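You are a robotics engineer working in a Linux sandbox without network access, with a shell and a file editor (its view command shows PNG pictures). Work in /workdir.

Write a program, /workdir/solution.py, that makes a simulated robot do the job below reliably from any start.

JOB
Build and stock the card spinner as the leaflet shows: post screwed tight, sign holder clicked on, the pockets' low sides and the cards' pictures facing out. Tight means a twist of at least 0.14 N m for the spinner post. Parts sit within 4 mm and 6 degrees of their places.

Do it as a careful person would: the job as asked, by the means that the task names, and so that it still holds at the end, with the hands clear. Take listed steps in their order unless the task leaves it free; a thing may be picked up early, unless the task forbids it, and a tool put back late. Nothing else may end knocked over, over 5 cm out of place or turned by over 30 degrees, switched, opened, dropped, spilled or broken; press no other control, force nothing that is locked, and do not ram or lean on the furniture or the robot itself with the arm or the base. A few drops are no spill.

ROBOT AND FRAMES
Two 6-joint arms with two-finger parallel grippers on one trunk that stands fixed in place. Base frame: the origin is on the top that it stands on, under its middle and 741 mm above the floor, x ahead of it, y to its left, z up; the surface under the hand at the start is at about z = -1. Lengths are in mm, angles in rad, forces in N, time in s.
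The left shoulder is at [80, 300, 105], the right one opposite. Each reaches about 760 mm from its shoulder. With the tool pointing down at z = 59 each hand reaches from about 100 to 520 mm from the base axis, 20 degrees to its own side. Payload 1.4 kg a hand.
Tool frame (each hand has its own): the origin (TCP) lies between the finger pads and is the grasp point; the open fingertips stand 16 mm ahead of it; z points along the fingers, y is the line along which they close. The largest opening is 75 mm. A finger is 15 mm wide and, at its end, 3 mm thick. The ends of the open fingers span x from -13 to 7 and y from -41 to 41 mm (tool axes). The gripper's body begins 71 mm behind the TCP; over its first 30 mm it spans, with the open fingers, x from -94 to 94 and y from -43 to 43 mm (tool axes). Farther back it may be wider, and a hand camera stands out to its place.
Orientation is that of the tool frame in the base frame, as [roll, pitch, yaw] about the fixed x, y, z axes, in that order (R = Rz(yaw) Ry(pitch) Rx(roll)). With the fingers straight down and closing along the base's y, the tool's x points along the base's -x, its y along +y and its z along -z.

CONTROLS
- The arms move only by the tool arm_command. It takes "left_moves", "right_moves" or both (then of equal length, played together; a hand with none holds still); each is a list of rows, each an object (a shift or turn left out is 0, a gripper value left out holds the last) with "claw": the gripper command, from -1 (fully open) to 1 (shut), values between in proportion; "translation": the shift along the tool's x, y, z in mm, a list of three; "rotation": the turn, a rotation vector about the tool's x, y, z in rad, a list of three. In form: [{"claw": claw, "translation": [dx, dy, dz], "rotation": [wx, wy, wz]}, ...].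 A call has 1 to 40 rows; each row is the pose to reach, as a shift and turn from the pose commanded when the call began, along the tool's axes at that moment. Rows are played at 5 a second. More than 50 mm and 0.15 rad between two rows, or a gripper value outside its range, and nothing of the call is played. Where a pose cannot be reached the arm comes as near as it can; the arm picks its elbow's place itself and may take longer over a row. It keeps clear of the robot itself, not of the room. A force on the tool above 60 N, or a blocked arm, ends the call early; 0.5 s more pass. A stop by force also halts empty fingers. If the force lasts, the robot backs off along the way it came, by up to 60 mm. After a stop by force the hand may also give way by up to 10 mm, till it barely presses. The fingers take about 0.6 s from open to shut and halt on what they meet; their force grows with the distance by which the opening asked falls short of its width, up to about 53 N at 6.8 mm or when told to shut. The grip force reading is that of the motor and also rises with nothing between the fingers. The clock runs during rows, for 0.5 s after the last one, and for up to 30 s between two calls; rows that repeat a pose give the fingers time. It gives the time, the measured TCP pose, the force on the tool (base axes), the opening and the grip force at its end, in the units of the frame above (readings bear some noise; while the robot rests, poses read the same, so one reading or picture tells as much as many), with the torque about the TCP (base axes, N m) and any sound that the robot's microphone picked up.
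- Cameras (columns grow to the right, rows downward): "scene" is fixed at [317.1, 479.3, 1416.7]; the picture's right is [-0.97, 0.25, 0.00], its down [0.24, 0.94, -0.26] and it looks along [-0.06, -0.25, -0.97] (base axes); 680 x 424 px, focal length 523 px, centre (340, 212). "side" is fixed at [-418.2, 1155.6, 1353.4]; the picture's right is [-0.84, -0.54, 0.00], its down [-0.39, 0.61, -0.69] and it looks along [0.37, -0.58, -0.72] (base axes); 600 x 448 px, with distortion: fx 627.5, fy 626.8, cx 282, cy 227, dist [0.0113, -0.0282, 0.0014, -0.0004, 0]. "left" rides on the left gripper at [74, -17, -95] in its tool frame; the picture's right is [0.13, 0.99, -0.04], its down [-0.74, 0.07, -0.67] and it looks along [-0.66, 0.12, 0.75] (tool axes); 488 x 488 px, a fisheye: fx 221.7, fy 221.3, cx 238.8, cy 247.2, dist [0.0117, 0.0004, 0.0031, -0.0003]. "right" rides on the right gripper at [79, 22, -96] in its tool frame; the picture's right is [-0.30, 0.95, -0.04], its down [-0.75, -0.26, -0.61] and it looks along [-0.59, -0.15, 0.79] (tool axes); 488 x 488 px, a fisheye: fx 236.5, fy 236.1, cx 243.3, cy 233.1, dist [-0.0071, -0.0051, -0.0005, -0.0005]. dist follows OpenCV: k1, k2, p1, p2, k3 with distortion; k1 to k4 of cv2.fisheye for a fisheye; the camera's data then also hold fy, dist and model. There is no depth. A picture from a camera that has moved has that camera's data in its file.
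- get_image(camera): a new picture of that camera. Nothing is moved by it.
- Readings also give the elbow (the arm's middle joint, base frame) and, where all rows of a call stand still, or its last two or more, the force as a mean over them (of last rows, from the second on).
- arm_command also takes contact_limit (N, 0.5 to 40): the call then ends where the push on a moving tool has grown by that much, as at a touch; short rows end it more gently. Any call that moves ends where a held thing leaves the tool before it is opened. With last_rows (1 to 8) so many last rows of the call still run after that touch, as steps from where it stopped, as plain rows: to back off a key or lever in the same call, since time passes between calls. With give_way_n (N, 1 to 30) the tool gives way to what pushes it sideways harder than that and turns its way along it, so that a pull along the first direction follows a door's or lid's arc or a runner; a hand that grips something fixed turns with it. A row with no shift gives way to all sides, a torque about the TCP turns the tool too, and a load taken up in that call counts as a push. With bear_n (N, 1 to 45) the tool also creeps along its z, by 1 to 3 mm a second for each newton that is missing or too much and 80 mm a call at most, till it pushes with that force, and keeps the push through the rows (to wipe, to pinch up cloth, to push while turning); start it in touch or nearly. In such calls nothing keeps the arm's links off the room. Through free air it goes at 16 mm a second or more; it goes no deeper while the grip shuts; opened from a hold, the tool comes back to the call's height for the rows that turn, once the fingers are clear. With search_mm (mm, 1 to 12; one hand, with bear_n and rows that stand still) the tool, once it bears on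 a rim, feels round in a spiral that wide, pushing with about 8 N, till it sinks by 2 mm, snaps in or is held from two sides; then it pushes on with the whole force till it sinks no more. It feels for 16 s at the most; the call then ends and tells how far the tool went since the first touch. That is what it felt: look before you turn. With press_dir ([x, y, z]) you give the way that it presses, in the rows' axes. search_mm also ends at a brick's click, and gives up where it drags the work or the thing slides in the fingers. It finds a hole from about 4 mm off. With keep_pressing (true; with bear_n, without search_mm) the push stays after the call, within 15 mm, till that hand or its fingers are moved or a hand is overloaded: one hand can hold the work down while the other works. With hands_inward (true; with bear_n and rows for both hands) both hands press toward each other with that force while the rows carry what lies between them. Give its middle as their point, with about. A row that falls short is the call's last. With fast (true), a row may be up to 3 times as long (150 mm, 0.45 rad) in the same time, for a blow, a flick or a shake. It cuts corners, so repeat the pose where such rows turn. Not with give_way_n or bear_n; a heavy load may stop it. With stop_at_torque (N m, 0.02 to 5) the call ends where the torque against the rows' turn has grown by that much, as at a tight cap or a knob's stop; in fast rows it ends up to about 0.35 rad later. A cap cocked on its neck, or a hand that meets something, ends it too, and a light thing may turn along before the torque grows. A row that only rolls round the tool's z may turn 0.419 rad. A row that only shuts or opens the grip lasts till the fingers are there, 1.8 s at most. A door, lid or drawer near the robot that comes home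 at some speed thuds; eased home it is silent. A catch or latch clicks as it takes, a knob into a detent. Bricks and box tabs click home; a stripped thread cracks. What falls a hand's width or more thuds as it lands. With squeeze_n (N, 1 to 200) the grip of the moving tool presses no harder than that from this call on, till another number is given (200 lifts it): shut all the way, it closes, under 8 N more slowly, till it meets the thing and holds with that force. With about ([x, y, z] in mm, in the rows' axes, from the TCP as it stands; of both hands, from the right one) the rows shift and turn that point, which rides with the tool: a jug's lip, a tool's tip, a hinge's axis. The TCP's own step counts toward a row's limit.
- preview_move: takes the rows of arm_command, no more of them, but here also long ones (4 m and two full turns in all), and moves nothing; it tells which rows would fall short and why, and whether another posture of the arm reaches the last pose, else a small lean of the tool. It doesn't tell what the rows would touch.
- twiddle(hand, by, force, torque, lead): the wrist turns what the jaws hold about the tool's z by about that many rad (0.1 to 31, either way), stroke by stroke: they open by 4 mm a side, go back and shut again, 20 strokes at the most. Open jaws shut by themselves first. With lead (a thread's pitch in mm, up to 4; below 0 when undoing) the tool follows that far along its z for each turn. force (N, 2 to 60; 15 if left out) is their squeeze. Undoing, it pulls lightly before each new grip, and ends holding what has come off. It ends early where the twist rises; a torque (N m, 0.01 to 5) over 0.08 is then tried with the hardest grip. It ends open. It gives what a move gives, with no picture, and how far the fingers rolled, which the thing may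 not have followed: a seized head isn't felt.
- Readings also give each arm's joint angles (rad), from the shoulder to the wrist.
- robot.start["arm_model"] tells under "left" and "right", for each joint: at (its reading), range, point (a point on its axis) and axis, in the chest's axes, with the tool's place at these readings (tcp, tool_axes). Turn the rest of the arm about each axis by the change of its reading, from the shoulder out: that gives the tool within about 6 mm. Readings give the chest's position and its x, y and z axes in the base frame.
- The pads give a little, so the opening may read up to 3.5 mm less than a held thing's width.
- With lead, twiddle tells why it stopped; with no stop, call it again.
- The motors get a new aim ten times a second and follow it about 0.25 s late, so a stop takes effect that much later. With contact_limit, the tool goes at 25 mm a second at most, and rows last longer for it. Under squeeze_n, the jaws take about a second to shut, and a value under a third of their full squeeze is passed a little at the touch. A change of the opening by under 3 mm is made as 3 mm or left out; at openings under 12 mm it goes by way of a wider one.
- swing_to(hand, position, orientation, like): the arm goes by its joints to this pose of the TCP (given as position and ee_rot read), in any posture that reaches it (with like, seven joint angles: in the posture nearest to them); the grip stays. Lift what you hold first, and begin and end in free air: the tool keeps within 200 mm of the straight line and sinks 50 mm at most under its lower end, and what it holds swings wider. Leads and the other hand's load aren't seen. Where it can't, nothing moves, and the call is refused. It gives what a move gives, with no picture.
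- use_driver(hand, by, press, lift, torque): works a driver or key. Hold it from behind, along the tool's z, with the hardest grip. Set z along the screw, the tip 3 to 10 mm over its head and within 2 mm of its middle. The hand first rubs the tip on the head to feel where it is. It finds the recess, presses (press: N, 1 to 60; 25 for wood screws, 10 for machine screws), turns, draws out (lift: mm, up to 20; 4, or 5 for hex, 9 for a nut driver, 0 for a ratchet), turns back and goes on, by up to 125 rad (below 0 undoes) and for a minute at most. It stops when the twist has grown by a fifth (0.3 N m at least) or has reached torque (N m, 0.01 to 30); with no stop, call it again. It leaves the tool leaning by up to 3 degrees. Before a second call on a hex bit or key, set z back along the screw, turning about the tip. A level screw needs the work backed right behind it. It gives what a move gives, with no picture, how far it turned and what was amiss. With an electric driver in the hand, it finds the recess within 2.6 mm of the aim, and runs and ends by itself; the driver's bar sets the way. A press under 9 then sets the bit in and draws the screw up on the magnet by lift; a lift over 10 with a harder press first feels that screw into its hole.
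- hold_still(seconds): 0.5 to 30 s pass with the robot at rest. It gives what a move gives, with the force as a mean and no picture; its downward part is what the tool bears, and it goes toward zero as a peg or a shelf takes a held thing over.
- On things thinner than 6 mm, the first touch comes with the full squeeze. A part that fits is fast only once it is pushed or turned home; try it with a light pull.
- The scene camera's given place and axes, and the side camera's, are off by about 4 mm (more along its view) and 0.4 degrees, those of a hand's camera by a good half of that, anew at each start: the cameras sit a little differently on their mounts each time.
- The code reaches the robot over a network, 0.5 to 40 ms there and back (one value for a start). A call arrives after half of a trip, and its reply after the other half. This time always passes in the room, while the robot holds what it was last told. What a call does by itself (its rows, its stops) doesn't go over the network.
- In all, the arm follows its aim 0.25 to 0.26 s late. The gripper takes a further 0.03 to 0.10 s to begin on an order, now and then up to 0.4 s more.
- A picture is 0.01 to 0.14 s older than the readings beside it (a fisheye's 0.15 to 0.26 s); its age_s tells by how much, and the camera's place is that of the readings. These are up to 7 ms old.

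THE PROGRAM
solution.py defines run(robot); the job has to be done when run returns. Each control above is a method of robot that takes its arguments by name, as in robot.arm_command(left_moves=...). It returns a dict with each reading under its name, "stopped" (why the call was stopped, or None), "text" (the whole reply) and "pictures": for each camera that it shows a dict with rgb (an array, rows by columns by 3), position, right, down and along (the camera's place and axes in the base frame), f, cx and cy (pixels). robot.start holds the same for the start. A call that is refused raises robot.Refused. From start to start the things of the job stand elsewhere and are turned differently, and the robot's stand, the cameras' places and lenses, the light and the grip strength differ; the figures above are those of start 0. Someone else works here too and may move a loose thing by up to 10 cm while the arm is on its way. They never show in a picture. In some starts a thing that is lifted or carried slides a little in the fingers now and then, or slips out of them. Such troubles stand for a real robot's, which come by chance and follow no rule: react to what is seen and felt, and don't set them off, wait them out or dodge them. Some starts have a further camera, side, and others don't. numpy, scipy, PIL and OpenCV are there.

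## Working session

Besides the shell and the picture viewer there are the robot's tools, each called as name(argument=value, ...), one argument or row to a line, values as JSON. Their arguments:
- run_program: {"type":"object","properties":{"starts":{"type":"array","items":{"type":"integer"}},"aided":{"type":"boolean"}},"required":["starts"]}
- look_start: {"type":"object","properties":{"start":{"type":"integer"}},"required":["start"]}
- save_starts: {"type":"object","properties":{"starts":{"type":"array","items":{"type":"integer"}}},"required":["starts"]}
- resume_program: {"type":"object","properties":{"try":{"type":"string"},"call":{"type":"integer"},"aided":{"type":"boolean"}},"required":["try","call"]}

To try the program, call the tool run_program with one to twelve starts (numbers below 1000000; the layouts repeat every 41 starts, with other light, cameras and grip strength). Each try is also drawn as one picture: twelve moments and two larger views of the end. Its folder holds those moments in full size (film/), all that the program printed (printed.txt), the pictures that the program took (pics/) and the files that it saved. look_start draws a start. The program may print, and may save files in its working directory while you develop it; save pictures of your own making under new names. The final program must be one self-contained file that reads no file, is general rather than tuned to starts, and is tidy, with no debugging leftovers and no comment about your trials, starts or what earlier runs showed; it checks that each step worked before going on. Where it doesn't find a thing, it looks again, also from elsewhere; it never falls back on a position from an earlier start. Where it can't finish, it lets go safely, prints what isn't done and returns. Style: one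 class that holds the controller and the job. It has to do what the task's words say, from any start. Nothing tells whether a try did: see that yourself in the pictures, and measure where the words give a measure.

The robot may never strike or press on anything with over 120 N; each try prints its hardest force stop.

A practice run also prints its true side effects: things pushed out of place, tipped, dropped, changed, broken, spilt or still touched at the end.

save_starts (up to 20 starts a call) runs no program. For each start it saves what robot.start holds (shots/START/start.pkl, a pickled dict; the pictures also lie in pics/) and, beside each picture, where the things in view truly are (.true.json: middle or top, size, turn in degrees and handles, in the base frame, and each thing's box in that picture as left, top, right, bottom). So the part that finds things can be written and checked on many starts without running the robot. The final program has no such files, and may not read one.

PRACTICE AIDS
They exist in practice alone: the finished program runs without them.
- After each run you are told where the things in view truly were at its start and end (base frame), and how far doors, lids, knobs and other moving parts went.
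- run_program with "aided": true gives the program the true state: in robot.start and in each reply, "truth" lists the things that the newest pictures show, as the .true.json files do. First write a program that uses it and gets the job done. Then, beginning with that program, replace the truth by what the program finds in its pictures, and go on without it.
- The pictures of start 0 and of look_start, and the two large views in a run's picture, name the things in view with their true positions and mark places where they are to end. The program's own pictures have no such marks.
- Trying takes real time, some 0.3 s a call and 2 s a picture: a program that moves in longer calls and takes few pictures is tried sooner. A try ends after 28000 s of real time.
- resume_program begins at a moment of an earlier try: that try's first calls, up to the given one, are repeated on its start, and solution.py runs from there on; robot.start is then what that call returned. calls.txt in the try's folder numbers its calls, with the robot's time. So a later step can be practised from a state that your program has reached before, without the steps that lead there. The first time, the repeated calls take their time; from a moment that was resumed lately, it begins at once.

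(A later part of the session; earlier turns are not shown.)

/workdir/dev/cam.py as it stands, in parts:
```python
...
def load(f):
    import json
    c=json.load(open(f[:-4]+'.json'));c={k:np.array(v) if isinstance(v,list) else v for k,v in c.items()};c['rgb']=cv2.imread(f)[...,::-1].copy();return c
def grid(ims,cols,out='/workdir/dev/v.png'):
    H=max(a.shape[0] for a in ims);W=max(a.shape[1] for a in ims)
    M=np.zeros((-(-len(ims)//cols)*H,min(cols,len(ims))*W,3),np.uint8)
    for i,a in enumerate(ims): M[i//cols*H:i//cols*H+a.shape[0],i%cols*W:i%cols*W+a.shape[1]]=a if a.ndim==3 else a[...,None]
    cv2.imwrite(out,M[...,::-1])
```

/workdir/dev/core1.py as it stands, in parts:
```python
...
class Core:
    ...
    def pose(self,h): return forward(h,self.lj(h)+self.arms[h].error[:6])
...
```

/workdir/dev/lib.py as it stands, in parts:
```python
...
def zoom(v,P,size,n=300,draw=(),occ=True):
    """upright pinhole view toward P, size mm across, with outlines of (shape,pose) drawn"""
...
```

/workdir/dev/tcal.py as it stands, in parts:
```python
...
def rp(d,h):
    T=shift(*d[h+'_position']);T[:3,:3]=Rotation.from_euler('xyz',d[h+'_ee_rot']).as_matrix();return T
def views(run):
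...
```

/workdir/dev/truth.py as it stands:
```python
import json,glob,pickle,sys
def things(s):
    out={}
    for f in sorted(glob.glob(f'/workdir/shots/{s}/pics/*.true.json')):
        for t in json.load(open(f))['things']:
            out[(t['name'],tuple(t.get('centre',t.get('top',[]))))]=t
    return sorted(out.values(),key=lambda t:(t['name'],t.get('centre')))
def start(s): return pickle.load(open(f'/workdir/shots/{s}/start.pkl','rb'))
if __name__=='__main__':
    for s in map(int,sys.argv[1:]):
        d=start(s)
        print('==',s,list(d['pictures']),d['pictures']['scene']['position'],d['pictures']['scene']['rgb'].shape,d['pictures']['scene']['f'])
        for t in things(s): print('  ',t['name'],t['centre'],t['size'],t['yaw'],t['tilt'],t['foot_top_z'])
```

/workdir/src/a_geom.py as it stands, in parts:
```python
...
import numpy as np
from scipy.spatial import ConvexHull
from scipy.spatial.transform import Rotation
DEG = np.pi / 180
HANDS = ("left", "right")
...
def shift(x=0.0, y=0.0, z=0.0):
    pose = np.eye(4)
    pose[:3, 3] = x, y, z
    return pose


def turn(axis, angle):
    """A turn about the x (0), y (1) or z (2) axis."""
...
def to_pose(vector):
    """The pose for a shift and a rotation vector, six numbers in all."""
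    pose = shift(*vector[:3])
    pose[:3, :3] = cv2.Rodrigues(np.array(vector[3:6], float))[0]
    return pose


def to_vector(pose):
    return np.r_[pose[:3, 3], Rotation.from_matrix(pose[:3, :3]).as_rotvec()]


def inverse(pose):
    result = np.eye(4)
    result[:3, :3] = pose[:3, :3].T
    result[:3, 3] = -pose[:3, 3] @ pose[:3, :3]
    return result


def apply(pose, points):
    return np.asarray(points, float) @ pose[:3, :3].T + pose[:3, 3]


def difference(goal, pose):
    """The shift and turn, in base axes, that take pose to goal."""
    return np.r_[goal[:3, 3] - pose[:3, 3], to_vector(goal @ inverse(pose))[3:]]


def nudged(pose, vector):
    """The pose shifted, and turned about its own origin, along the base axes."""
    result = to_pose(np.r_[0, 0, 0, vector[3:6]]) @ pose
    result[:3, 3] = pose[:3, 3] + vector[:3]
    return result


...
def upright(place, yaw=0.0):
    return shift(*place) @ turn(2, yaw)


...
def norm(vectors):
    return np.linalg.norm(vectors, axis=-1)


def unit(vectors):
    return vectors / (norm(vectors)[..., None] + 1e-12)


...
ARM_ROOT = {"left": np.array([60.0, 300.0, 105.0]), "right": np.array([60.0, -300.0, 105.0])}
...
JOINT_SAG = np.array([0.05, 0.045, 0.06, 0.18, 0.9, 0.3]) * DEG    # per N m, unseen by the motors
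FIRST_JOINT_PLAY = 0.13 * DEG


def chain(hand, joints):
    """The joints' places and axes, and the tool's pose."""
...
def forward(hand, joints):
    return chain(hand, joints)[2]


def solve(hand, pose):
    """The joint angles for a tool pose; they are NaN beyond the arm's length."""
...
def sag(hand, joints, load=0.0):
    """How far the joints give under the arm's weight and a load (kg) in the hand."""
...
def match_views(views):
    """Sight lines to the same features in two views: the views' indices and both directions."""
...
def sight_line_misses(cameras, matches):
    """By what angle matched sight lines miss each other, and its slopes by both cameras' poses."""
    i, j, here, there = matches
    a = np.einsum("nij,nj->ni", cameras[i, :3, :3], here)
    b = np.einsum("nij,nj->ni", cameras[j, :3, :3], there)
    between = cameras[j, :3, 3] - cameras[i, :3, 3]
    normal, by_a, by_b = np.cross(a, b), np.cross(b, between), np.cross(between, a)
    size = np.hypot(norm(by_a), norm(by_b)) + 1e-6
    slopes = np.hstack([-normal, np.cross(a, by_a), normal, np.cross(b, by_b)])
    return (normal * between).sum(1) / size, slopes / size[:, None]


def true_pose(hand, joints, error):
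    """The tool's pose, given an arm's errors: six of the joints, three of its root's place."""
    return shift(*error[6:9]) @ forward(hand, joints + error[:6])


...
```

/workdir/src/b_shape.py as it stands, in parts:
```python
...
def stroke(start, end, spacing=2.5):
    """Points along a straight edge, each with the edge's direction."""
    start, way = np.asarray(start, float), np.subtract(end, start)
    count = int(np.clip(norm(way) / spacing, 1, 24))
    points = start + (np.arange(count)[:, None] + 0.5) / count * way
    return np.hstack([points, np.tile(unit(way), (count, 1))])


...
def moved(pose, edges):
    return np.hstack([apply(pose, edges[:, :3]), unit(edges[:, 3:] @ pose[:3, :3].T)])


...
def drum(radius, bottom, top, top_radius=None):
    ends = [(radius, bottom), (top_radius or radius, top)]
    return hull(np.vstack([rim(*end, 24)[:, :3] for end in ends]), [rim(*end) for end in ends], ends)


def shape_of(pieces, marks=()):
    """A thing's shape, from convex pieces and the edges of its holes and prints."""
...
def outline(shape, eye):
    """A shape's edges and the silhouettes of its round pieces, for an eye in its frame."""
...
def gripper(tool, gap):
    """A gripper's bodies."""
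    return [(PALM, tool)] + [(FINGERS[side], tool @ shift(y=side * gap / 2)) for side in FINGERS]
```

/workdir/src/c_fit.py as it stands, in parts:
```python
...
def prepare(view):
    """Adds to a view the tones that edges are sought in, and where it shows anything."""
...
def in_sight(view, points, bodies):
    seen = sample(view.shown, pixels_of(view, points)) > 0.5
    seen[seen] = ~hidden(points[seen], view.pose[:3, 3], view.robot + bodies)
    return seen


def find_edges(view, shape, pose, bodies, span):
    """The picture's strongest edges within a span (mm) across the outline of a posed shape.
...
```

```bash
cd /workdir/dev && cat kin.py | head -40; cat > t6.py <<'E'
from lib import *
import tcal
np.set_printoptions(precision=3)
for s in (4,19,26):
    L=pickle.load(open(f'../runs/007_start{s}/log.pkl','rb'))
    for h in HANDS:
        A=np.array([solve(h,tcal.rp(d,h)) for _,d in L]);B=np.array([d[h+'_joint angles'] for _,d in L])
        c=[np.polyfit(B[:,j],A[:,j],1) for j in range(6)];print(s,h,np.array(c).T.ravel(),np.array([np.std(A[:,j]-np.polyval(c[j],B[:,j])) for j in range(6)])*1000)
    print(L[0][1]['arm_model']['right'],L[0][1]['chest position'],L[0][1]['right_position'])
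E
python3 t6.py
```

```text
import numpy as np
from scipy.spatial.transform import Rotation as Rot
def rv(v): return Rot.from_rotvec(v).as_matrix()
def Rz(a): return rv([0,0,a])
def Ry(a): return rv([0,a,0])
def Rx(a): return rv([a,0,0])
T0=np.array([[0,0,1.],[0,1,0],[-1,0,0]])
LO=np.array([-2.58,-1.536,0.035-np.pi/2,-1.536,-1.536,-2.059]);HI=np.array([2.58,2.059,3.054-np.pi/2,1.536,1.536,2.059])
def base(h): return np.array([60,300. if h=='left' else -300.,105])
def qof(h,j):
    s=-1 if h=='left' else 1
    return np.array([s*j[0],j[1],j[3]-np.pi/2,j[4],-s*(j[5]-np.pi/2),s*j[6]])
def fk(h,q):
    R=Rz(q[0]);p=base(h)+R@[20,0,0]
    R=R@Ry(q[1]);p=p+R@[0,0,264]
    R=R@Ry(q[2]);p=p+R@[245,0,60]
    R=R@Ry(q[3]);p=p+R@[74,0,0]
    R=R@Rz(q[4])@Rx(q[5])@T0
    return p+R@[44,0,166.3],R
def ik(h,p,R):
    w=p-R@[44,0,166.3]-base(h)
    a=np.arctan2(w[1],w[0]);M=Rz(-a)@R@T0.T
    pit=np.arctan2(-M[2,0],M[0,0]);q5=np.arcsin(M[1,0]);q6=np.arctan2(-M[1,2],M[1,1])
    r=np.hypot(w[0],w[1])-20-74*np.cos(pit);z=w[2]+74*np.sin(pit)
    L2=np.hypot(245,60);d=np.hypot(r,z)
    if d>264+L2-1 or d<20: return None
    q2=np.arctan2(r,z)-np.arccos((264**2+d*d-L2*L2)/(2*264*d))
    f=np.arctan2(-(z-264*np.cos(q2)),r-264*np.sin(q2))+np.arctan2(60,245)
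    return np.array([a,q2,f-q2,pit-f,q5,q6])
def down(yaw=0,pitch=0): return Rz(yaw)@Ry(-pitch)@np.diag([-1.,1,-1])
if __name__=='__main__':
    import pickle
    for tag,d in pickle.load(open('../runs/005_start38/log.pkl','rb'))[:8]:
      for h in ('left','right'):
        if h+'_position' in d:
            q=qof(h,d[h+'_joint angles']);p,R=fk(h,q);print(np.round(p-d[h+'_position'],1),np.abs(ik(h,p,R)-q).max().round(5),end=' | ')
    print()
    rs=range(100,640,30)
    print('r    ',*['%4d'%r for r in rs])
    for roll in (0,90):
 ** On entry to DLASCL parameter number  4 had an illegal value
 ** On entry to DLASCL parameter number  4 had an illegal value
 ** On entry to DLASCL parameter number  4 had an illegal value
 ** On entry to DLASCL parameter number  4 had an illegal value
 ** On entry to DLASCL parameter number  5 had an illegal value
 ** On entry to DLASCL parameter number  4 had an illegal value
numpy/lib/_polynomial_impl.py:674: RuntimeWarning: invalid value encountered in divide
  lhs /= scale
Traceback (most recent call last):
  File "/workdir/dev/t6.py", line 8, in <module>
    c=[np.polyfit(B[:,j],A[:,j],1) for j in range(6)];print(s,h,np.array(c).T.ravel(),np.array([np.std(A[:,j]-np.polyval(c[j],B[:,j])) for j in range(6)])*1000)
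       ~~~~~~~~~~^^^^^^^^^^^^^^^^^
numpy.linalg.LinAlgError: SVD did not converge in Linear Least Squares
```

```bash
cd /workdir/dev && sed -i "s/import tcal/import tcal,kin/; s/B=np.array(\[d\[h+'_joint angles'\] for/B=np.array([kin.qof(h,d[h+'_joint angles']) for/" t6.py && python3 t6.py | cut -c1-700
```

```text
4 left [ 1.     1.001  1.     1.     1.     1.    -0.    -0.001  0.    -0.    -0.001  0.   ] [0.623 0.866 0.905 0.845 1.179 0.76 ]
4 right [ 1.     1.     1.     1.     1.     1.     0.     0.     0.     0.001 -0.    -0.   ] [0.6   0.665 0.913 0.747 1.023 0.732]
{'at': [-0.2885, 0.44872, 0.0, 1.30394, 1.42052, 1.56347, -0.28658], 'range': [[-2.58309, 3.01942], [-1.53589, 2.05949], [0.0, 0.0], [0.03491, 3.05433], [-1.53589, 1.53589], [0.03491, 3.10669], [-2.05949, 2.05949]], 'point': [[60.0, -300.0, -40.9], [79.2, -305.7, 0.0], [79.2, -305.7, 0.0], [189.0, -338.3, 237.9], [430.4, -409.9, 252.6], [466.0, -420.5, 177.4], [427.1, -408.7, 143.4]], 'axis': [[0.0, 0.0, 1.0], [0.2845, 0.9587, 0.0], [0.0, 0.0, 0.0], [0.2845, 0.9587, 0.0], [0.2845, 0.9587, 0.0], [-0.9582, 0.2844, 0.0316], [-0.0282, 0.016, -0.9995]], 'slides': [False, False, False, False, False, False, False], 'tcp': [379.5, -406.5, 13.7], 'tool_axes': [[-0.9996, 0.0018, 0.0283], [0.0023, 0.99
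19 left [ 1.     0.999  0.998  1.001  1.     1.    -0.     0.    -0.    -0.001  0.     0.   ] [0.613 0.758 0.984 1.039 0.788 0.717]
19 right [ 1.     1.     0.999  0.997  1.     1.    -0.    -0.001  0.     0.003  0.     0.   ] [0.628 0.833 0.722 0.984 0.838 1.037]
{'at': [-1.08525, 0.39951, 0.0, 1.39836, 1.3624, 1.57289, -1.08472], 'range': [[-2.58309, 3.01942], [-1.53589, 2.05949], [0.0, 0.0], [0.03491, 3.05433], [-1.53589, 1.53589], [0.03491, 3.10669], [-2.05949, 2.05949]], 'point': [[60.0, -300.0, -40.9], [69.4, -317.7, 0.0], [69.4, -317.7, 0.0], [117.3, -408.5, 243.2], [235.0, -631.6, 246.5], [252.8, -665.3, 171.8], [234.0, -629.8, 137.3]], 'axis': [[0.0, 0.0, 1.0], [0.8844, 0.4667, 0.0], [0.0, 0.0, 0.0], [0.8844, 0.4667, 0.0], [0.8844, 0.4667, 0.0], [-0.4666, 0.8843, 0.0187], [-0.0105, 0.0156, -0.9998]], 'slides': [False, False, False, False, False, False, False], 'tcp': [188.6, -627.7, 6.7], 'tool_axes': [[-0.9999, 0.0004, 0.0105], [0.0006, 0.99
26 left [ 1.     0.999  1.     1.001  0.999  1.    -0.     0.    -0.    -0.    -0.001  0.   ] [0.715 0.653 0.807 0.898 1.146 1.002]
26 right [ 1.     1.     0.999  0.998  1.001  1.    -0.    -0.    -0.     0.001 -0.    -0.   ] [0.632 0.683 0.831 0.912 0.867 0.844]
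{'at': [0.20822, 0.46024, 0.0, 1.29032, 1.43588, 1.56521, 0.207], 'range': [[-2.58309, 3.01942], [-1.53589, 2.05949], [0.0, 0.0], [0.03491, 3.05433], [-1.53589, 1.53589], [0.03491, 3.10669], [-2.05949, 2.05949]], 'point': [[60.0, -300.0, -40.9], [79.6, -295.8, 0.0], [79.6, -295.8, 0.0], [194.3, -271.6, 236.6], [440.6, -219.6, 251.8], [476.0, -212.1, 176.1], [435.8, -220.4, 142.6]], 'axis': [[0.0, 0.0, 1.0], [-0.2067, 0.9784, 0.0], [0.0, 0.0, 0.0], [-0.2067, 0.9784, 0.0], [-0.2067, 0.9784, 0.0], [-0.9774, -0.2065, 0.0447], [-0.0449, -0.0037, -0.999]], 'slides': [False, False, False, False, False, False, False], 'tcp': [386.0, -220.9, 13.7], 'tool_axes': [[-0.999, -0.001, 0.0449], [-0.0011, 1.
```

```bash
cd /workdir/dev && cat > t7.py <<'E'
from lib import *
import tcal,os,scipy.sparse as sp
def cal(views,matches,extra):
    count=len(views)
    names=['root']*3+['tilt']*2+['alpha']+['sag']*5+['gain']*6+['len']*4
    ex=np.r_[[15]*3,[.02]*2,1,[1]*5,[.005]*6,[2]*4]*[1 if n in extra else 1e-5 for n in names]
    arm=np.r_[np.array([0.4,0.4,0.5,3,2,2])*DEG,2,2,3,[.2*DEG]*3,ex];m=len(arm)
    spread=np.r_[arm,arm,np.tile(np.r_[[.5]*3,[.08*DEG]*3],count)]
    def cams(val):
        P=[]
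        for v,own in zip(views,val[2*m:].reshape(-1,6)):
            e=val[m*HANDS.index(v.hand):];q=v.joints*(1+e[23:29])+v.sag*np.r_[0,e[18:23]]
            pl,ax,T=chain(v.hand,q+e[:6]);T=T.copy();T[:3,3]-=e[17]*(T[:3,3]-v.nom)
            T[:3,3]+=e[29:33]@unit(np.diff(pl[:5],axis=0))
            R=shift(*ARM_ROOT[v.hand]);T=R@to_pose(np.r_[e[12:17],0])@inverse(R)@T
            P.append(nudged(T@nudged(v.mount,e[6:12]),own))
        return np.array(P)
    val=np.zeros(len(spread));cols=np.hstack([6*i[:,None]+np.arange(6) for i in matches[:2]]);A=None
    for it,tol in enumerate(np.r_[np.geomspace(.05,.0015,14),[.0015]*6]):
        P=cams(val);mi,sl=sight_line_misses(P,matches)
        B=sp.csr_matrix((sl.ravel(),cols.ravel(),np.arange(len(mi)+1)*12),shape=(len(mi),6*count))
        if it in(0,10): A=np.hstack([np.transpose([np.ravel([difference(*p) for p in zip(cams(val+s),P)])/1e-4 for s in 1e-4*np.eye(len(val))[:2*m]]),np.eye(6*count)])
        w=(tol/(tol**2+mi**2/4))**2;H=A.T@(B.T@sp.diags(w)@B).toarray()@A+np.diag(spread**-2.)
        val-=np.linalg.solve(H,A.T@(B.T@(w*mi))+val/spread**2)
    print('  ',extra,(val[2*m:].reshape(-1,6).std(0)*[1,1,1,57,57,57]).round(3))
    for k in (0,1):
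        e=val[k*m:k*m+m];print('       ',e[:6]/DEG,*[(e[12:][np.array(names)==n]*dict(tilt=57,gain=100).get(n,1)) for n in extra])
for s in (19,26,10):
    V=tcal.views(f'../runs/007_start{s}')
    for v in V: v.sag=sag(v.hand,v.joints);v.nom=forward(v.hand,v.joints)[:3,3]
    f=f'm{s}.pkl'
    if not os.path.exists(f): pickle.dump(match_views(V),open(f,'wb'))
    M=pickle.load(open(f,'rb'));print(s)
    for extra in (['root'],['alpha'],['root','tilt','alpha'],['root','tilt','alpha','sag','gain','len']): cal(V,M,extra)
E
time python3 t7.py
```

```text
19
   ['root'] [1.48 1.42 1.12 0.1  0.09 0.11]
        [ 0.24 -0.56 -1.45  0.98  1.46 -1.73] [-16.19  -5.85   0.87]
        [ 0.67 -0.72 -0.48  6.17 -0.12  2.46] [16.19  5.85 -0.87]
   ['alpha'] [1.01 1.29 0.91 0.1  0.09 0.11]
        [-2.65 -0.25 -1.06  0.33  1.4  -1.72] [-0.18]
        [-2.11 -0.5   0.08  5.45 -0.14  2.6 ] [0.03]
   ['root', 'tilt', 'alpha'] [2.22 0.77 1.22 0.1  0.12 0.13]
        [-2.95 -0.17 -0.75  0.07  1.5  -1.99] [-1.64 -6.05 35.61] [6.59 1.53] [-0.2]
        [-2.22 -0.89  0.71  5.12 -0.25  2.52] [  1.64   6.05 -35.61] [6.59 1.93] [-0.]
   ['root', 'tilt', 'alpha', 'sag', 'gain', 'len'] [2.66 2.24 4.07 0.14 0.15 0.14]
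        [-0.85 -0.4   0.31 -1.39  1.26 -1.49] [   2.78 -298.13    0.29] [4.73 7.01] [-2.18] [-2.83  1.89  3.92  0.03  0.  ] [ 0.56 -0.87 -3.05 -0.74 -0.19 -0.87] [-110.14 -173.52 -134.3   -48.24]
        [-1.92  0.88  2.48  2.09  0.21  2.99] [ -2.78 298.13  -0.29] [2.77 5.93] [-2.8] [-4.51 -0.98  4.12 -0.12  0.  ] [ 0.82 -0.81 -4.2  -0.81  0.54 -0.6 ] [ -86.98 -112.98  -75.74  -22.9 ]
26
   ['root'] [1.72 1.8  1.81 0.06 0.1  0.09]
        [-0.51 -0.5  -0.7   4.47 -1.34 -0.58] [13.48 -9.27 -4.18]
        [ 0.04 -1.08  0.14 -0.8  -2.4   1.88] [-13.48   9.27   4.18]
   ['alpha'] [1.11 1.5  1.05 0.08 0.1  0.09]
        [ 1.68  0.36 -0.25  3.27 -1.21 -0.78] [-0.03]
        [ 2.51 -0.29 -0.49 -0.93 -2.32  2.01] [-0.3]
   ['root', 'tilt', 'alpha'] [4.15 1.24 1.51 0.08 0.16 0.1 ]
        [ 0.58 -0.13  0.26  3.17 -1.15 -0.64] [  8.44 -11.47 -43.16] [-7.3   0.75] [-0.2]
        [ 1.35 -0.68  1.16 -2.35 -2.34  2.13] [-8.44 11.47 43.16] [-7.31  0.72] [-0.21]
   ['root', 'tilt', 'alpha', 'sag', 'gain', 'len'] [2.97 2.98 4.07 0.19 0.19 0.14]
        [-3.62 -0.76  0.48  2.01 -2.2  -1.4 ] [   2.07 -280.56    3.62] [ 4.18 23.86] [-2.22] [-4.06  0.35 11.02 -0.54  0.  ] [-1.54 -1.25 -5.64 -0.12 -1.19 -0.81] [-105.39 -104.41  -79.03  -31.27]
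        [-2.   -1.03  3.76 -6.74 -2.09  2.16] [ -2.07 280.56  -3.62] [ 1.48 25.92] [-1.9] [-4.18  5.69  4.35  1.58  0.  ] [-2.91 -0.99 -4.93  0.86 -0.97 -0.86] [-74.42 -91.07 -79.4  -42.35]
10
   ['root'] [1.43 1.49 1.55 0.07 0.09 0.09]
        [-0.38 -0.26 -0.7   4.14  1.33 -2.52] [ 4.27 -7.21 -2.96]
        [ 0.16 -1.18  1.19  0.56  0.06  0.13] [-4.27  7.21  2.96]
   ['alpha'] [1.18 1.37 1.24 0.07 0.09 0.08]
        [-0.24  0.07 -0.17  3.24  1.41 -2.76] [0.05]
        [ 0.42  0.11 -0.3   0.79  0.06  0.05] [-2.25]
   ['root', 'tilt', 'alpha'] [2.13 1.49 1.72 0.1  0.14 0.13]
        [ 1.14 -0.16 -0.72  4.02  1.28 -2.38] [ -6.38 -12.11  -4.25] [0.13 1.68] [-0.22]
        [ 1.07  1.29 -1.58  0.73 -0.08 -0.01] [ 6.38 12.11  4.25] [-0.04  2.41] [-2.36]
   ['root', 'tilt', 'alpha', 'sag', 'gain', 'len'] [3.81 3.74 4.4  0.14 0.14 0.11]
        [-0.61  0.09  1.43 -0.19 -0.1  -3.14] [   9.09 -273.08    2.55] [22.69 32.11] [-4.73] [-3.4   0.97  9.12 -0.12  0.  ] [-1.87 -1.34 -4.73 -0.78 -0.4  -1.01] [ -88.11 -101.23  -76.84   -0.22]
        [ 1.39 -0.6   2.54 -2.56  0.32  0.33] [ -9.09 273.08  -2.55] [19.69 34.56] [-4.8] [-2.97  3.65  9.13  1.81  0.  ] [-2.41 -0.87 -4.64  0.02  0.17 -0.42] [-70.23 -65.75 -53.5  -10.64]
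real	2m17.385s
user	3m52.394s
sys	0m1.616s
```

```bash
cd /workdir && python3 - <<'E'
s=open('src/a_geom.py').read()
a=s.index('    normal, by_a, by_b =');b=s.index('def true_pose')
s=s[:a]+'''    normal, by_a, by_b = np.cross(a, b), np.cross(b, between), np.cross(between, a)
    size = np.hypot(norm(by_a), norm(by_b))[:, None] + 1e-6
    misses = (normal * between).sum(1)[:, None] / size
    a_slope = by_a - misses / size * np.cross(by_b, between)
    b_slope = by_b - misses / size * np.cross(between, by_a)
    apart = normal - misses / size * (np.cross(by_a, b) + np.cross(a, by_b))
    return misses[:, 0], np.hstack([-apart, np.cross(a, a_slope), apart, np.cross(b, b_slope)]) / size


'''+s[b:]
open('src/a_geom.py','w').write(s)
E
cd dev; time python3 t7.py
```

```text
19
   ['root'] [0.48 0.47 0.48 0.09 0.08 0.11]
        [-0.28  0.02 -0.61 -0.39  1.44 -1.71] [-13.34   0.28   2.17]
        [ 0.15 -0.09 -0.26  5.37 -0.07  2.51] [13.34 -0.28 -2.17]
   ['alpha'] [0.49 0.52 0.49 0.09 0.08 0.11]
        [-2.66 -0.01 -0.89 -0.1   1.41 -1.71] [-0.01]
        [-2.24 -0.05  0.07  5.01 -0.11  2.5 ] [-0.03]
   ['root', 'tilt', 'alpha'] [0.49 0.44 0.41 0.07 0.07 0.1 ]
        [-0.29  0.17 -0.55 -0.36  1.41 -1.73] [-12.68   0.02   1.79] [-0.09 -0.02] [-0.1]
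        [ 0.1  -0.15 -0.22  5.3  -0.19  2.38] [12.68 -0.02 -1.79] [0.19 0.43] [0.01]
   ['root', 'tilt', 'alpha', 'sag', 'gain', 'len'] [0.49 0.4  0.39 0.07 0.06 0.09]
        [-0.25 -0.05 -0.51 -0.26  1.4  -1.72] [-13.39  -0.35   2.43] [ 0.13 -0.41] [-0.09] [ 0.37 -0.1   0.55 -0.33  0.  ] [ 0.01 -0.08  0.02 -0.08 -0.33 -0.07] [ 1.86 -1.05 -0.68 -0.81]
        [ 0.11 -0.22 -0.16  5.36 -0.19  2.39] [13.39  0.35 -2.43] [0.39 0.07] [0.] [-0.19 -0.06  0.24 -0.29  0.  ] [ 0.23  0.04 -0.11 -0.07 -0.19 -0.01] [-0.22 -0.73 -0.54  0.94]
26
   ['root'] [0.31 0.36 0.45 0.05 0.06 0.08]
        [-0.14  0.48 -0.42  3.2  -1.31 -0.55] [12.41  0.1  -3.76]
        [ 0.24  0.25  0.07 -2.07 -2.35  1.81] [-12.41  -0.1    3.76]
   ['alpha'] [0.47 0.4  0.45 0.05 0.06 0.08]
        [ 1.97  0.55  0.03  2.72 -1.23 -0.56] [-0.11]
        [ 2.39  0.12 -0.53 -1.4  -2.28  1.82] [-0.1]
   ['root', 'tilt', 'alpha'] [0.31 0.37 0.43 0.05 0.06 0.08]
        [-0.13  0.53 -0.42  3.19 -1.31 -0.56] [12.51  0.02 -4.67] [-0.19 -0.04] [-0.03]
        [ 0.27  0.23  0.03 -2.07 -2.37  1.8 ] [-12.51  -0.02   4.67] [-0.17  0.07] [0.02]
   ['root', 'tilt', 'alpha', 'sag', 'gain', 'len'] [0.3  0.34 0.4  0.05 0.05 0.06]
        [-0.09  0.46 -0.4   3.4  -1.37 -0.56] [12.38  0.06 -4.39] [-0.07 -0.16] [-0.02] [ 0.39 -0.19 -0.42  0.05  0.  ] [ 0.09 -0.32 -0.02 -0.15 -0.18 -0.14] [ 0.87 -0.17 -0.29 -1.26]
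        [ 0.23  0.17  0.4  -1.91 -2.38  1.8 ] [-12.38  -0.06   4.39] [-0.06  0.01] [0.02] [-0.33 -0.67  0.31  0.19  0.  ] [ 0.09  0.19 -0.21 -0.29  0.16  0.02] [-0.48  0.33  0.57  0.8 ]
10
   ['root'] [0.39 0.38 0.46 0.06 0.07 0.08]
        [-0.21  0.25  0.09  2.8   1.35 -2.56] [ 3.8   0.3  -0.59]
        [0.26 0.11 0.29 0.17 0.08 0.05] [-3.8  -0.3   0.59]
   ['alpha'] [0.39 0.36 0.46 0.06 0.07 0.08]
        [ 0.44  0.31  0.09  2.73  1.35 -2.57] [-0.08]
        [0.89 0.1  0.17 0.31 0.09 0.02] [-0.12]
   ['root', 'tilt', 'alpha'] [0.38 0.36 0.44 0.06 0.07 0.08]
        [-0.22  0.41  0.06  2.77  1.43 -2.51] [ 3.82 -0.07 -1.64] [-0.39 -0.37] [-0.06]
        [ 0.22  0.19  0.24  0.2   0.03 -0.01] [-3.82  0.07  1.64] [-0.14 -0.36] [-0.08]
   ['root', 'tilt', 'alpha', 'sag', 'gain', 'len'] [0.36 0.34 0.41 0.05 0.06 0.07]
        [-0.2   0.37  0.01  2.95  1.37 -2.51] [ 3.48 -0.42 -2.37] [-0.45 -0.36] [-0.08] [ 0.13  0.08 -0.09 -0.09  0.  ] [ 0.01 -0.14 -0.05 -0.15 -0.24 -0.11] [ 1.9  -0.68 -0.9  -1.62]
        [ 0.2   0.14  0.37  0.62  0.04 -0.01] [-3.48  0.42  2.37] [-0.25 -0.29] [-0.18] [-0.44 -0.58  0.4  -0.4   0.  ] [ 0.04  0.22 -0.16 -0.41 -0.26 -0.02] [-0.72 -0.42  0.52  1.4 ]
real	1m2.707s
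user	1m26.757s
sys	0m1.061s
```

```bash
cd /workdir && python3 - <<'E'
s=open('src/a_geom.py').read()
a=s.index('def true_pose')
s=s[:a]+'''def arm_error(hand, values):
    """An arm's errors: of its joints, of its root's place and of its camera's mount."""
    drift = difference(forward(hand, HOME + values[:6]), forward(hand, HOME))[:3] * [1, 0, 1]
    return SimpleNamespace(joints=values[:6], root=shift(*values[6:9] - drift), mount=values[9:15])


def true_pose(hand, joints, error):
    return error.root @ forward(hand, joints + error.joints)


def calibrate(views):
    """Both arms' errors, such that their views agree, and the number of features that do."""
    matches, count = match_views(views), len(views)
    arm_spread = np.r_[np.array([0.4, 0.4, 0.5, 3, 2, 2]) * DEG, 3, 0.3, 3, 2, 2, 4, [0.2 * DEG] * 3]
    spread = np.r_[np.tile(arm_spread, 2), np.tile([0.4] * 3 + [0.07 * DEG] * 3, count)]

    def errors(values):
        return {hand: arm_error(hand, own) for hand, own in zip(HANDS, values[:30].reshape(2, 15))}

    def cameras(values):
        error = errors(values)
        return np.array([nudged(true_pose(view.hand, view.joints, error[view.hand])
                                @ nudged(view.mount, error[view.hand].mount), own)
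                         for view, own in zip(views, values[30:].reshape(-1, 6))])

    values = np.zeros(len(spread))
    columns = np.hstack([6 * index[:, None] + np.arange(6) for index in matches[:2]]).ravel()
    for tolerance in np.r_[np.geomspace(0.05, 0.0015, 14), np.full(6, 0.0015)]:
        poses = cameras(values)
        misses, slopes = sight_line_misses(poses, matches)
        weights = tolerance / (tolerance ** 2 + misses ** 2 / 4)
        by_pose = csr_matrix(((slopes * weights[:, None]).ravel(), columns,
                              12 * np.arange(len(misses) + 1)), (len(misses), 6 * count))
        by_arm = [np.ravel([difference(*pair) for pair in zip(cameras(values + step), poses)]) / 1e-4
                  for step in 1e-4 * np.eye(len(values))[:30]]
        by_value = np.vstack([by_arm, np.eye(6 * count)])
        values -= np.linalg.solve(by_value @ (by_pose.T @ by_pose) @ by_value.T + np.diag(spread ** -2),
                                  by_value @ (by_pose.T @ (weights * misses)) + values / spread ** 2)
    return errors(values), int((abs(misses) < 0.003).sum())
'''
s=s.replace("FIRST_JOINT_PLAY = 0.13 * DEG\n","FIRST_JOINT_PLAY = 0.13 * DEG\nSTIFFNESS = np.array([80.0, 80.0, 80.0, 10.0, 10.0, 10.0])    # N m per rad\nHOME = np.array([0.0, 0.45, -0.3, 1.42, 0.0, 0.0])\n")
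s=s.replace("from scipy.spatial import ConvexHull","from scipy.sparse import csr_matrix\nfrom scipy.spatial import ConvexHull")
open('src/a_geom.py','w').write(s)
E
cd dev && cat >> lib.py <<'E'
def recal(V):
    c,n=calibrate(V)
    for v in V:
        prepare(v);v.tool=true_pose(v.hand,v.joints,c[v.hand]);v.pose=v.tool@nudged(v.mount,c[v.hand].mount);v.robot=gripper(v.tool,getattr(v,'gap',75))
    return c,n
E
cat > t5.py <<'E'
from lib import *
import truth,tcal
tt=shape_of([drum(100.5,0,12),drum(18,12,38)],[rim(7.5,38)])
post=shape_of([drum(11.5,0,3),drum(8,3,108),drum(5.5,108,116)])
for s in (0,4,10,19,22,26):
    V=tcal.views(f'../runs/007_start{s}')[::3] if s else pickle.load(open('v006.pkl','rb'))
    TT={t['name']:t for t in truth.things(s)}
    c,n=recal(V);print(s,n)
    if not s: pickle.dump(V,open('v006.pkl','wb'))
    for h in HANDS:
        W=[v for v in V if v.hand==h];e=c[h];out=[]
        for nm,sh,w in (('spinner turntable',tt,201),('spinner post',post,131)):
            t=TT[nm];k=TT['spinner turntable']['size'][0]/201;p=np.array(t['centre'][:2]+t['foot_top_z'][:1])
            sh=shape_of([drum(a*k,b*k,d*k) for (a,b),(_,d) in sh.flanks])
            r=fit(W,sh,upright(p),[6,6,3,0,0,0,0],pivot=[0,0,0]);out.append(r.pose[:3,3]-p)
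        print('  ',h[0],e.joints/DEG,e.root[:3,3],e.mount[:3],*out)
E
time python3 t5.py
```

```text
0 10498
   l [-0.11  0.1  -0.27 -3.3  -0.22 -1.42] [-13.02  -0.22   0.72] [-0.2  -1.42 -2.12] [-0.12 -1.88  0.04] [ 0.36 -1.41 -3.85]
   r [ 0.49  0.59 -0.9  -2.15 -2.49 -4.26] [-14.78   0.22   2.15] [ 2.19  0.17 -2.81] [-0.92 -6.22  0.61] [-0.83 -3.99 -4.7 ]
4 15164
   l [ 0.19  0.08 -0.23 -0.83 -0.18  0.31] [-4.53 -0.09  0.15] [ 1.11  0.73 -6.04] [-2.51  0.67  0.23] [-2.09  1.61 -2.1 ]
   r [-0.23  0.17 -0.43  0.98  1.32 -1.02] [ 2.52  0.09 -1.33] [ 3.16  1.1  -6.81] [-2.32 -2.37  1.24] [-1.59  1.62 -3.66]
10 17371
   l [-0.28  0.32  0.1   2.78  1.35 -2.53] [11.07  0.06  0.34] [ 0.63 -1.46  1.05] [-4.24 -0.14  0.82] [-2.66  0.33 -1.49]
   r [0.13 0.13 0.28 0.2  0.09 0.1 ] [ 2.56 -0.06  0.9 ] [ 0.11  1.23 -0.48] [-3.46 -0.01  1.16] [-2.24  0.4  -2.13]
19 19783
   l [-0.24  0.03 -0.33 -0.67  1.46 -1.73] [-4.76 -0.   -0.26] [ 2.14 -0.39  0.98] [-0.94  1.08 -0.46] [ 0.23  0.45 -4.96]
   r [ 0.11 -0.06 -0.36  5.41 -0.13  2.48] [21.81  0.   -6.96] [-0.47  1.66 -2.77] [-0.73 -0.15  0.22] [-0.84  0.67 -3.68]
22 23399
   l [ 0.15  0.02  0.16 -1.62 -1.41 -1.14] [-5.04  0.09  1.65] [ 1.02 -0.68 -0.92] [-1.93 -2.59 -0.61] [-1.63 -3.18 -2.84]
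   r [ 0.08  0.62 -0.35  0.04 -0.52 -3.73] [-2.67 -0.09  2.31] [-0.68  0.81  0.07] [-2.07 -2.76 -0.25] [-2.35 -3.18 -2.89]
26 26178
   l [-0.02  0.4  -0.36  3.2  -1.32 -0.5 ] [13.71  0.03 -3.26] [-1.26  0.17 -1.11] [-0.69 -1.9  -0.3 ] [-0.66 -1.69 -2.79]
   r [ 0.34  0.24 -0.13 -1.94 -2.39  1.79] [-10.67  -0.03   3.47] [-1.59  2.13 -0.56] [-0.31 -2.74  0.19] [-0.6  -2.69 -3.22]
real	0m42.312s
user	1m15.422s
sys	0m0.869s
```

```bash
cd /workdir/dev && cat > t3.py <<'E'
from lib import *
V=pickle.load(open('v006.pkl','rb'))
def best(P,n,r=15,low=0):
    P=np.array(P,float);C=P+r*np.vstack([np.eye(3),-np.eye(3)]);
    o=[(norm(v.pose[:3,3]-P)*(1+low*unit(v.pose[:3,3]-P)[2]),i) for i,v in enumerate(V) if in_sight(v,C,[]).all()]
    return [i for _,i in sorted(o)[:n]]
if __name__=='__main__':
  ims=[]
  for P,s in (([379,176.5,75],44),([331,313.5,115],44),([223,328,13],56),([279,330,24],56),([379,176.5,10],150)):
    I=best(P,2,12);print(I,[unit(V[i].pose[:3,3]-P)[2].round(2) for i in I]);ims+=[zoom(V[i],P,s,260) for i in I]
  grid(ims[::2]+ims[1::2],5)
E
python3 t3.py
```

```text
[12, 14] [np.float64(0.86), np.float64(0.24)]
[0, 13] [np.float64(0.86), np.float64(0.29)]
[4, 3] [np.float64(0.98), np.float64(0.9)]
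[8, 4] [np.float64(0.63), np.float64(0.85)]
[18, 14] [np.float64(0.61), np.float64(0.55)]
```

View /workdir/dev/v.png

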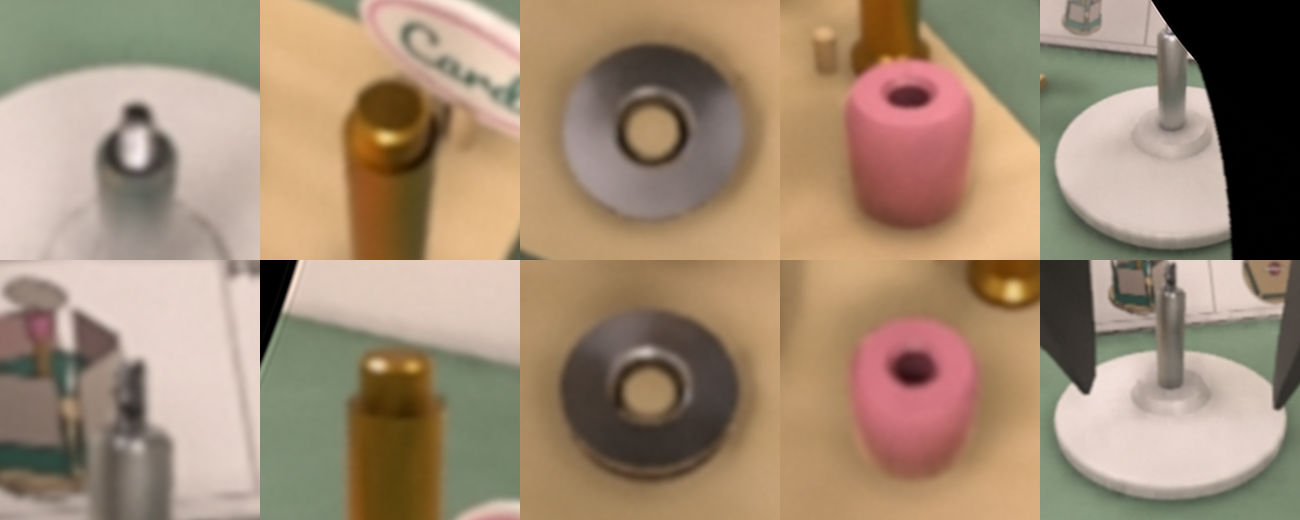

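```bash
cd /workdir/dev && cat > dims.py <<'E'
from lib import *
from scipy.spatial import cKDTree
def dimfit(V,make,p,pose,bodies=[],free=[2,2,0,0,0,0],its=4,sd=2,far=330,tol0=1.5):
    keys=list(p);p0=np.array([p[k] for k in keys],float)+.0137;x=p0.copy();free=np.maximum(free,1e-6)
    V=[v for v in V if norm(v.pose[:3,3]-pose[:3,3])<far]
    for it in range(its):
        S=make(**dict(zip(keys,x)));Sd=[make(**dict(zip(keys,x+1e-4*e))) for e in np.eye(len(x))];J=[];O=[];W=[]
        for v in V:
            P,sl,o,w=find_edges(v,S,pose,bodies,1.5);eye=apply(inverse(pose),v.pose[:3,3]);E=apply(pose,outline(S,eye)[:,:3])
            if not len(P): continue
            i=cKDTree(E).query(P)[1];cols=[]
            for s in Sd:
                E2=apply(pose,outline(s,eye)[:,:3]);dd,j=cKDTree(E2).query(P);cols.append(((E2[j]-P)*sl).sum(1)/1e-4*(dd<.01))
            J.append(np.hstack([sl,np.cross(P-pose[:3,3],sl),np.transpose(cols)]));O.append(o);W.append(w)
        J,O,W=map(np.vstack,(J,O,W));st=np.zeros(J.shape[1]);pr=np.r_[free,[sd]*len(x)]**-2.
        for tol in np.geomspace(tol0 if it<2 else .8,.5,10):
            m=O-(J@st)[:,None];w=W*np.exp(-.5*(m/tol)**2);sh=w.max(1).mean();w*=W/(w.sum(1)[:,None]+.15)
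            H=J.T*w.sum(1)@J+np.diag(pr);st+=np.linalg.solve(H,J.T@(w*m).sum(1)-pr*(st+np.r_[[0]*6,x-p0]))
        pose=nudged(pose,st[:6]);x=x+st[6:]
    e=np.sqrt(np.diag(np.linalg.inv(H)))[6:]
    print(pose[:3,3],to_vector(pose)[3:]/DEG,'share %.2f'%sh,' '.join(f'{k}={a:.1f}'+('?' if b>.25 else '') for k,a,b in zip(keys,x,e)))
    return make(**dict(zip(keys,x))),pose
def slots(r,l,w,z):
    out=[]
    for k in range(5):
        c=[(r-w/2,-l/2,z),(r+w/2,-l/2,z),(r+w/2,l/2,z),(r-w/2,l/2,z)]
        out+=[moved(turn(2,k*72*DEG),stroke(c[i-1],c[i])) for i in range(4)]
    return out
if __name__=='__main__':
    V=pickle.load(open('v006.pkl','rb'));L=[v for v in V if v.hand=='left']
    T=None;best=0
    mk=lambda R,h,hr,H,b,r,l,w:shape_of([drum(R,0,h),drum(hr,h,H)],[rim(b,H)]+slots(r,l,w,h))
    p=dict(R=100.5,h=13,hr=17.5,H=38,b=7.2,r=75,l=40,w=12)
    sc=[(fit(L[:11],mk(**p),upright([300,473,8],a*DEG),[1,1,1,0,0,.05,0]),a) for a in range(0,72,8)];T=max(sc,key=lambda r:r[0].share)[0].pose
    D={}
    D['tt']=dimfit(L,mk,p,T,free=[2,2,2,0,0,.1],tol0=3)
    D['foot']=dimfit(L,lambda R,h,R2,h2,cr,ch,cr2,ch2,sr,sh,tr,th:shape_of([drum(R,0,h),drum(cr,ch,ch2,cr2),drum(sr,ch2,sh),drum(tr,sh,th)],[rim(R2,h2)]),dict(R=65.5,h=6,R2=63,h2=8,cr=22,ch=12,cr2=17,ch2=22,sr=6.5,sh=72,tr=2.6,th=85),upright([379,176.5,-1]),tol0=3)
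    D['post']=dimfit(L,lambda R,h,h2,r,H,tr,th:shape_of([drum(R,0,h),drum(R,h,h2,r),drum(r,h2,H),drum(tr,H,th)]),dict(R=11,h=3,h2=6,r=8,H=107,tr=6,th=116),upright([331.3,313.5,8]))
    D['bearing']=dimfit(L,lambda R,h,b,c:shape_of([drum(R,0,h)],[rim(b,h-2),rim(c,h)]),dict(R=19,h=10,b=7.2,c=9),upright([223,328,8]))
    D['holder']=dimfit(L,lambda R0,R,h,R2,H,b:shape_of([drum(R0,0,h,R),drum(R,h,H,R2)],[rim(b,H-1.5)]),dict(R0=13,R=13.5,h=25,R2=11,H=29,b=4.5),upright([279,329.5,8]))
    ims=[zoom(V[i],apply(D[k][1],D[k][0].middle),s,320,[D[k]]) for k,i,s in (('tt',8,220),('foot',14,140),('post',13,130),('bearing',3,50),('holder',8,50))]
    grid(ims,5)
E
time python3 dims.py
```

```text
[299.84 473.36   6.04] [ 0.    0.   28.09] share 0.61 R=100.4 h=14.4 hr=18.6 H=36.2 b=6.6 r=78.0 l=41.9 w=10.4
[377.66 176.14  -1.  ] [ 0.  0. -0.] share 0.51 R=65.0 h=5.4 R2=64.8 h2=5.4 cr=23.3 ch=11.2 cr2=6.9 ch2=17.3 sr=6.8 sh=68.5 tr=2.1 th=81.3
[331.15 313.55   8.  ] [0. 0. 0.] share 0.56 R=11.2 h=-3.0 h2=3.9 r=7.5 H=104.4 tr=5.9 th=112.0
[222.99 327.82   8.  ] [0. 0. 0.] share 0.63 R=19.2 h=6.8 b=7.2? c=7.8
[278.85 329.8    8.  ] [-0. -0.  0.] share 0.50 R0=13.3 R=12.3 h=25.9 R2=12.1 H=25.9 b=4.5?
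real	0m3.975s
user	0m6.120s
sys	0m0.207s
```

View /workdir/dev/v.png

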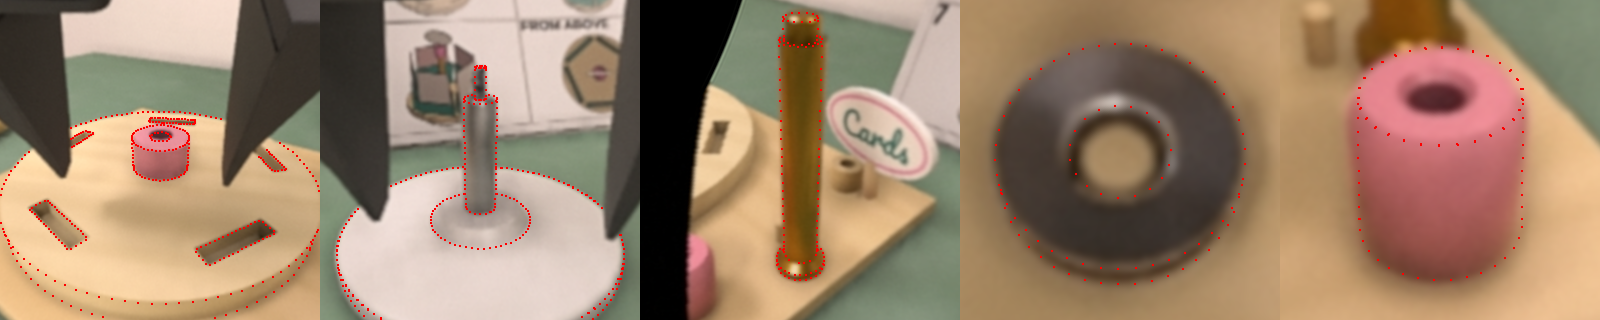

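```bash
cd /workdir/dev && sed -i 's/,8\])/,4.7])/g; s/176.5,-1\]/176.5,-4.3]/; s/\[300,473,8\]/[300,473,4.7]/; s/\[1,1,1,0,0,.05,0\]/[1,1,0,0,0,.05,0]/; s/free=\[2,2,2,0,0,.1\]/free=[2,2,0,0,0,.1]/; s/R=100.5,h=13/R=100.5,h=15/; s/R=65.5,h=6,R2=63,h2=8,cr=22,ch=12/R=65.5,h=7,R2=63,h2=9,cr=22,ch=14/' dims.py && python3 dims.py && cat > t8.py <<'E'
from t3 import *
ims=[zoom(V[i],P,s,380) for i,P,s in ((23,[241,-56,40],130),(24,[241,-56,40],130),(25,[260,-40,40],130),(26,[280,-30,40],130),(21,[280,-50,50],150),(31,[270,-170,60],170),(33,[245,-170,60],170),(37,[260,-150,60],200))]
grid(ims,4)
E
python3 t8.py
```

```text
[299.86 473.39   4.7 ] [ 0.    0.   28.09] share 0.60 R=100.4 h=15.7 hr=18.7 H=37.5 b=6.6 r=78.1 l=41.9 w=10.4
[378.4  176.08  -4.3 ] [0. 0. 0.] share 0.48 R=64.9 h=8.2 R2=65.1 h2=8.1 cr=23.3 ch=13.7 cr2=19.1 ch2=20.0 sr=6.9 sh=71.3 tr=2.1 th=84.2
[331.23 313.58   4.7 ] [0. 0. 0.] share 0.58 R=11.3 h=0.6 h2=7.1 r=7.5 H=107.6 tr=5.8 th=115.2
[223.   327.84   4.7 ] [ 0.  0. -0.] share 0.56 R=19.1 h=10.1 b=7.2? c=7.8
[279.12 329.83   4.7 ] [ 0. -0. -0.] share 0.51 R0=11.9 R=14.0 h=21.6? R2=12.1 H=29.2 b=4.5?
```

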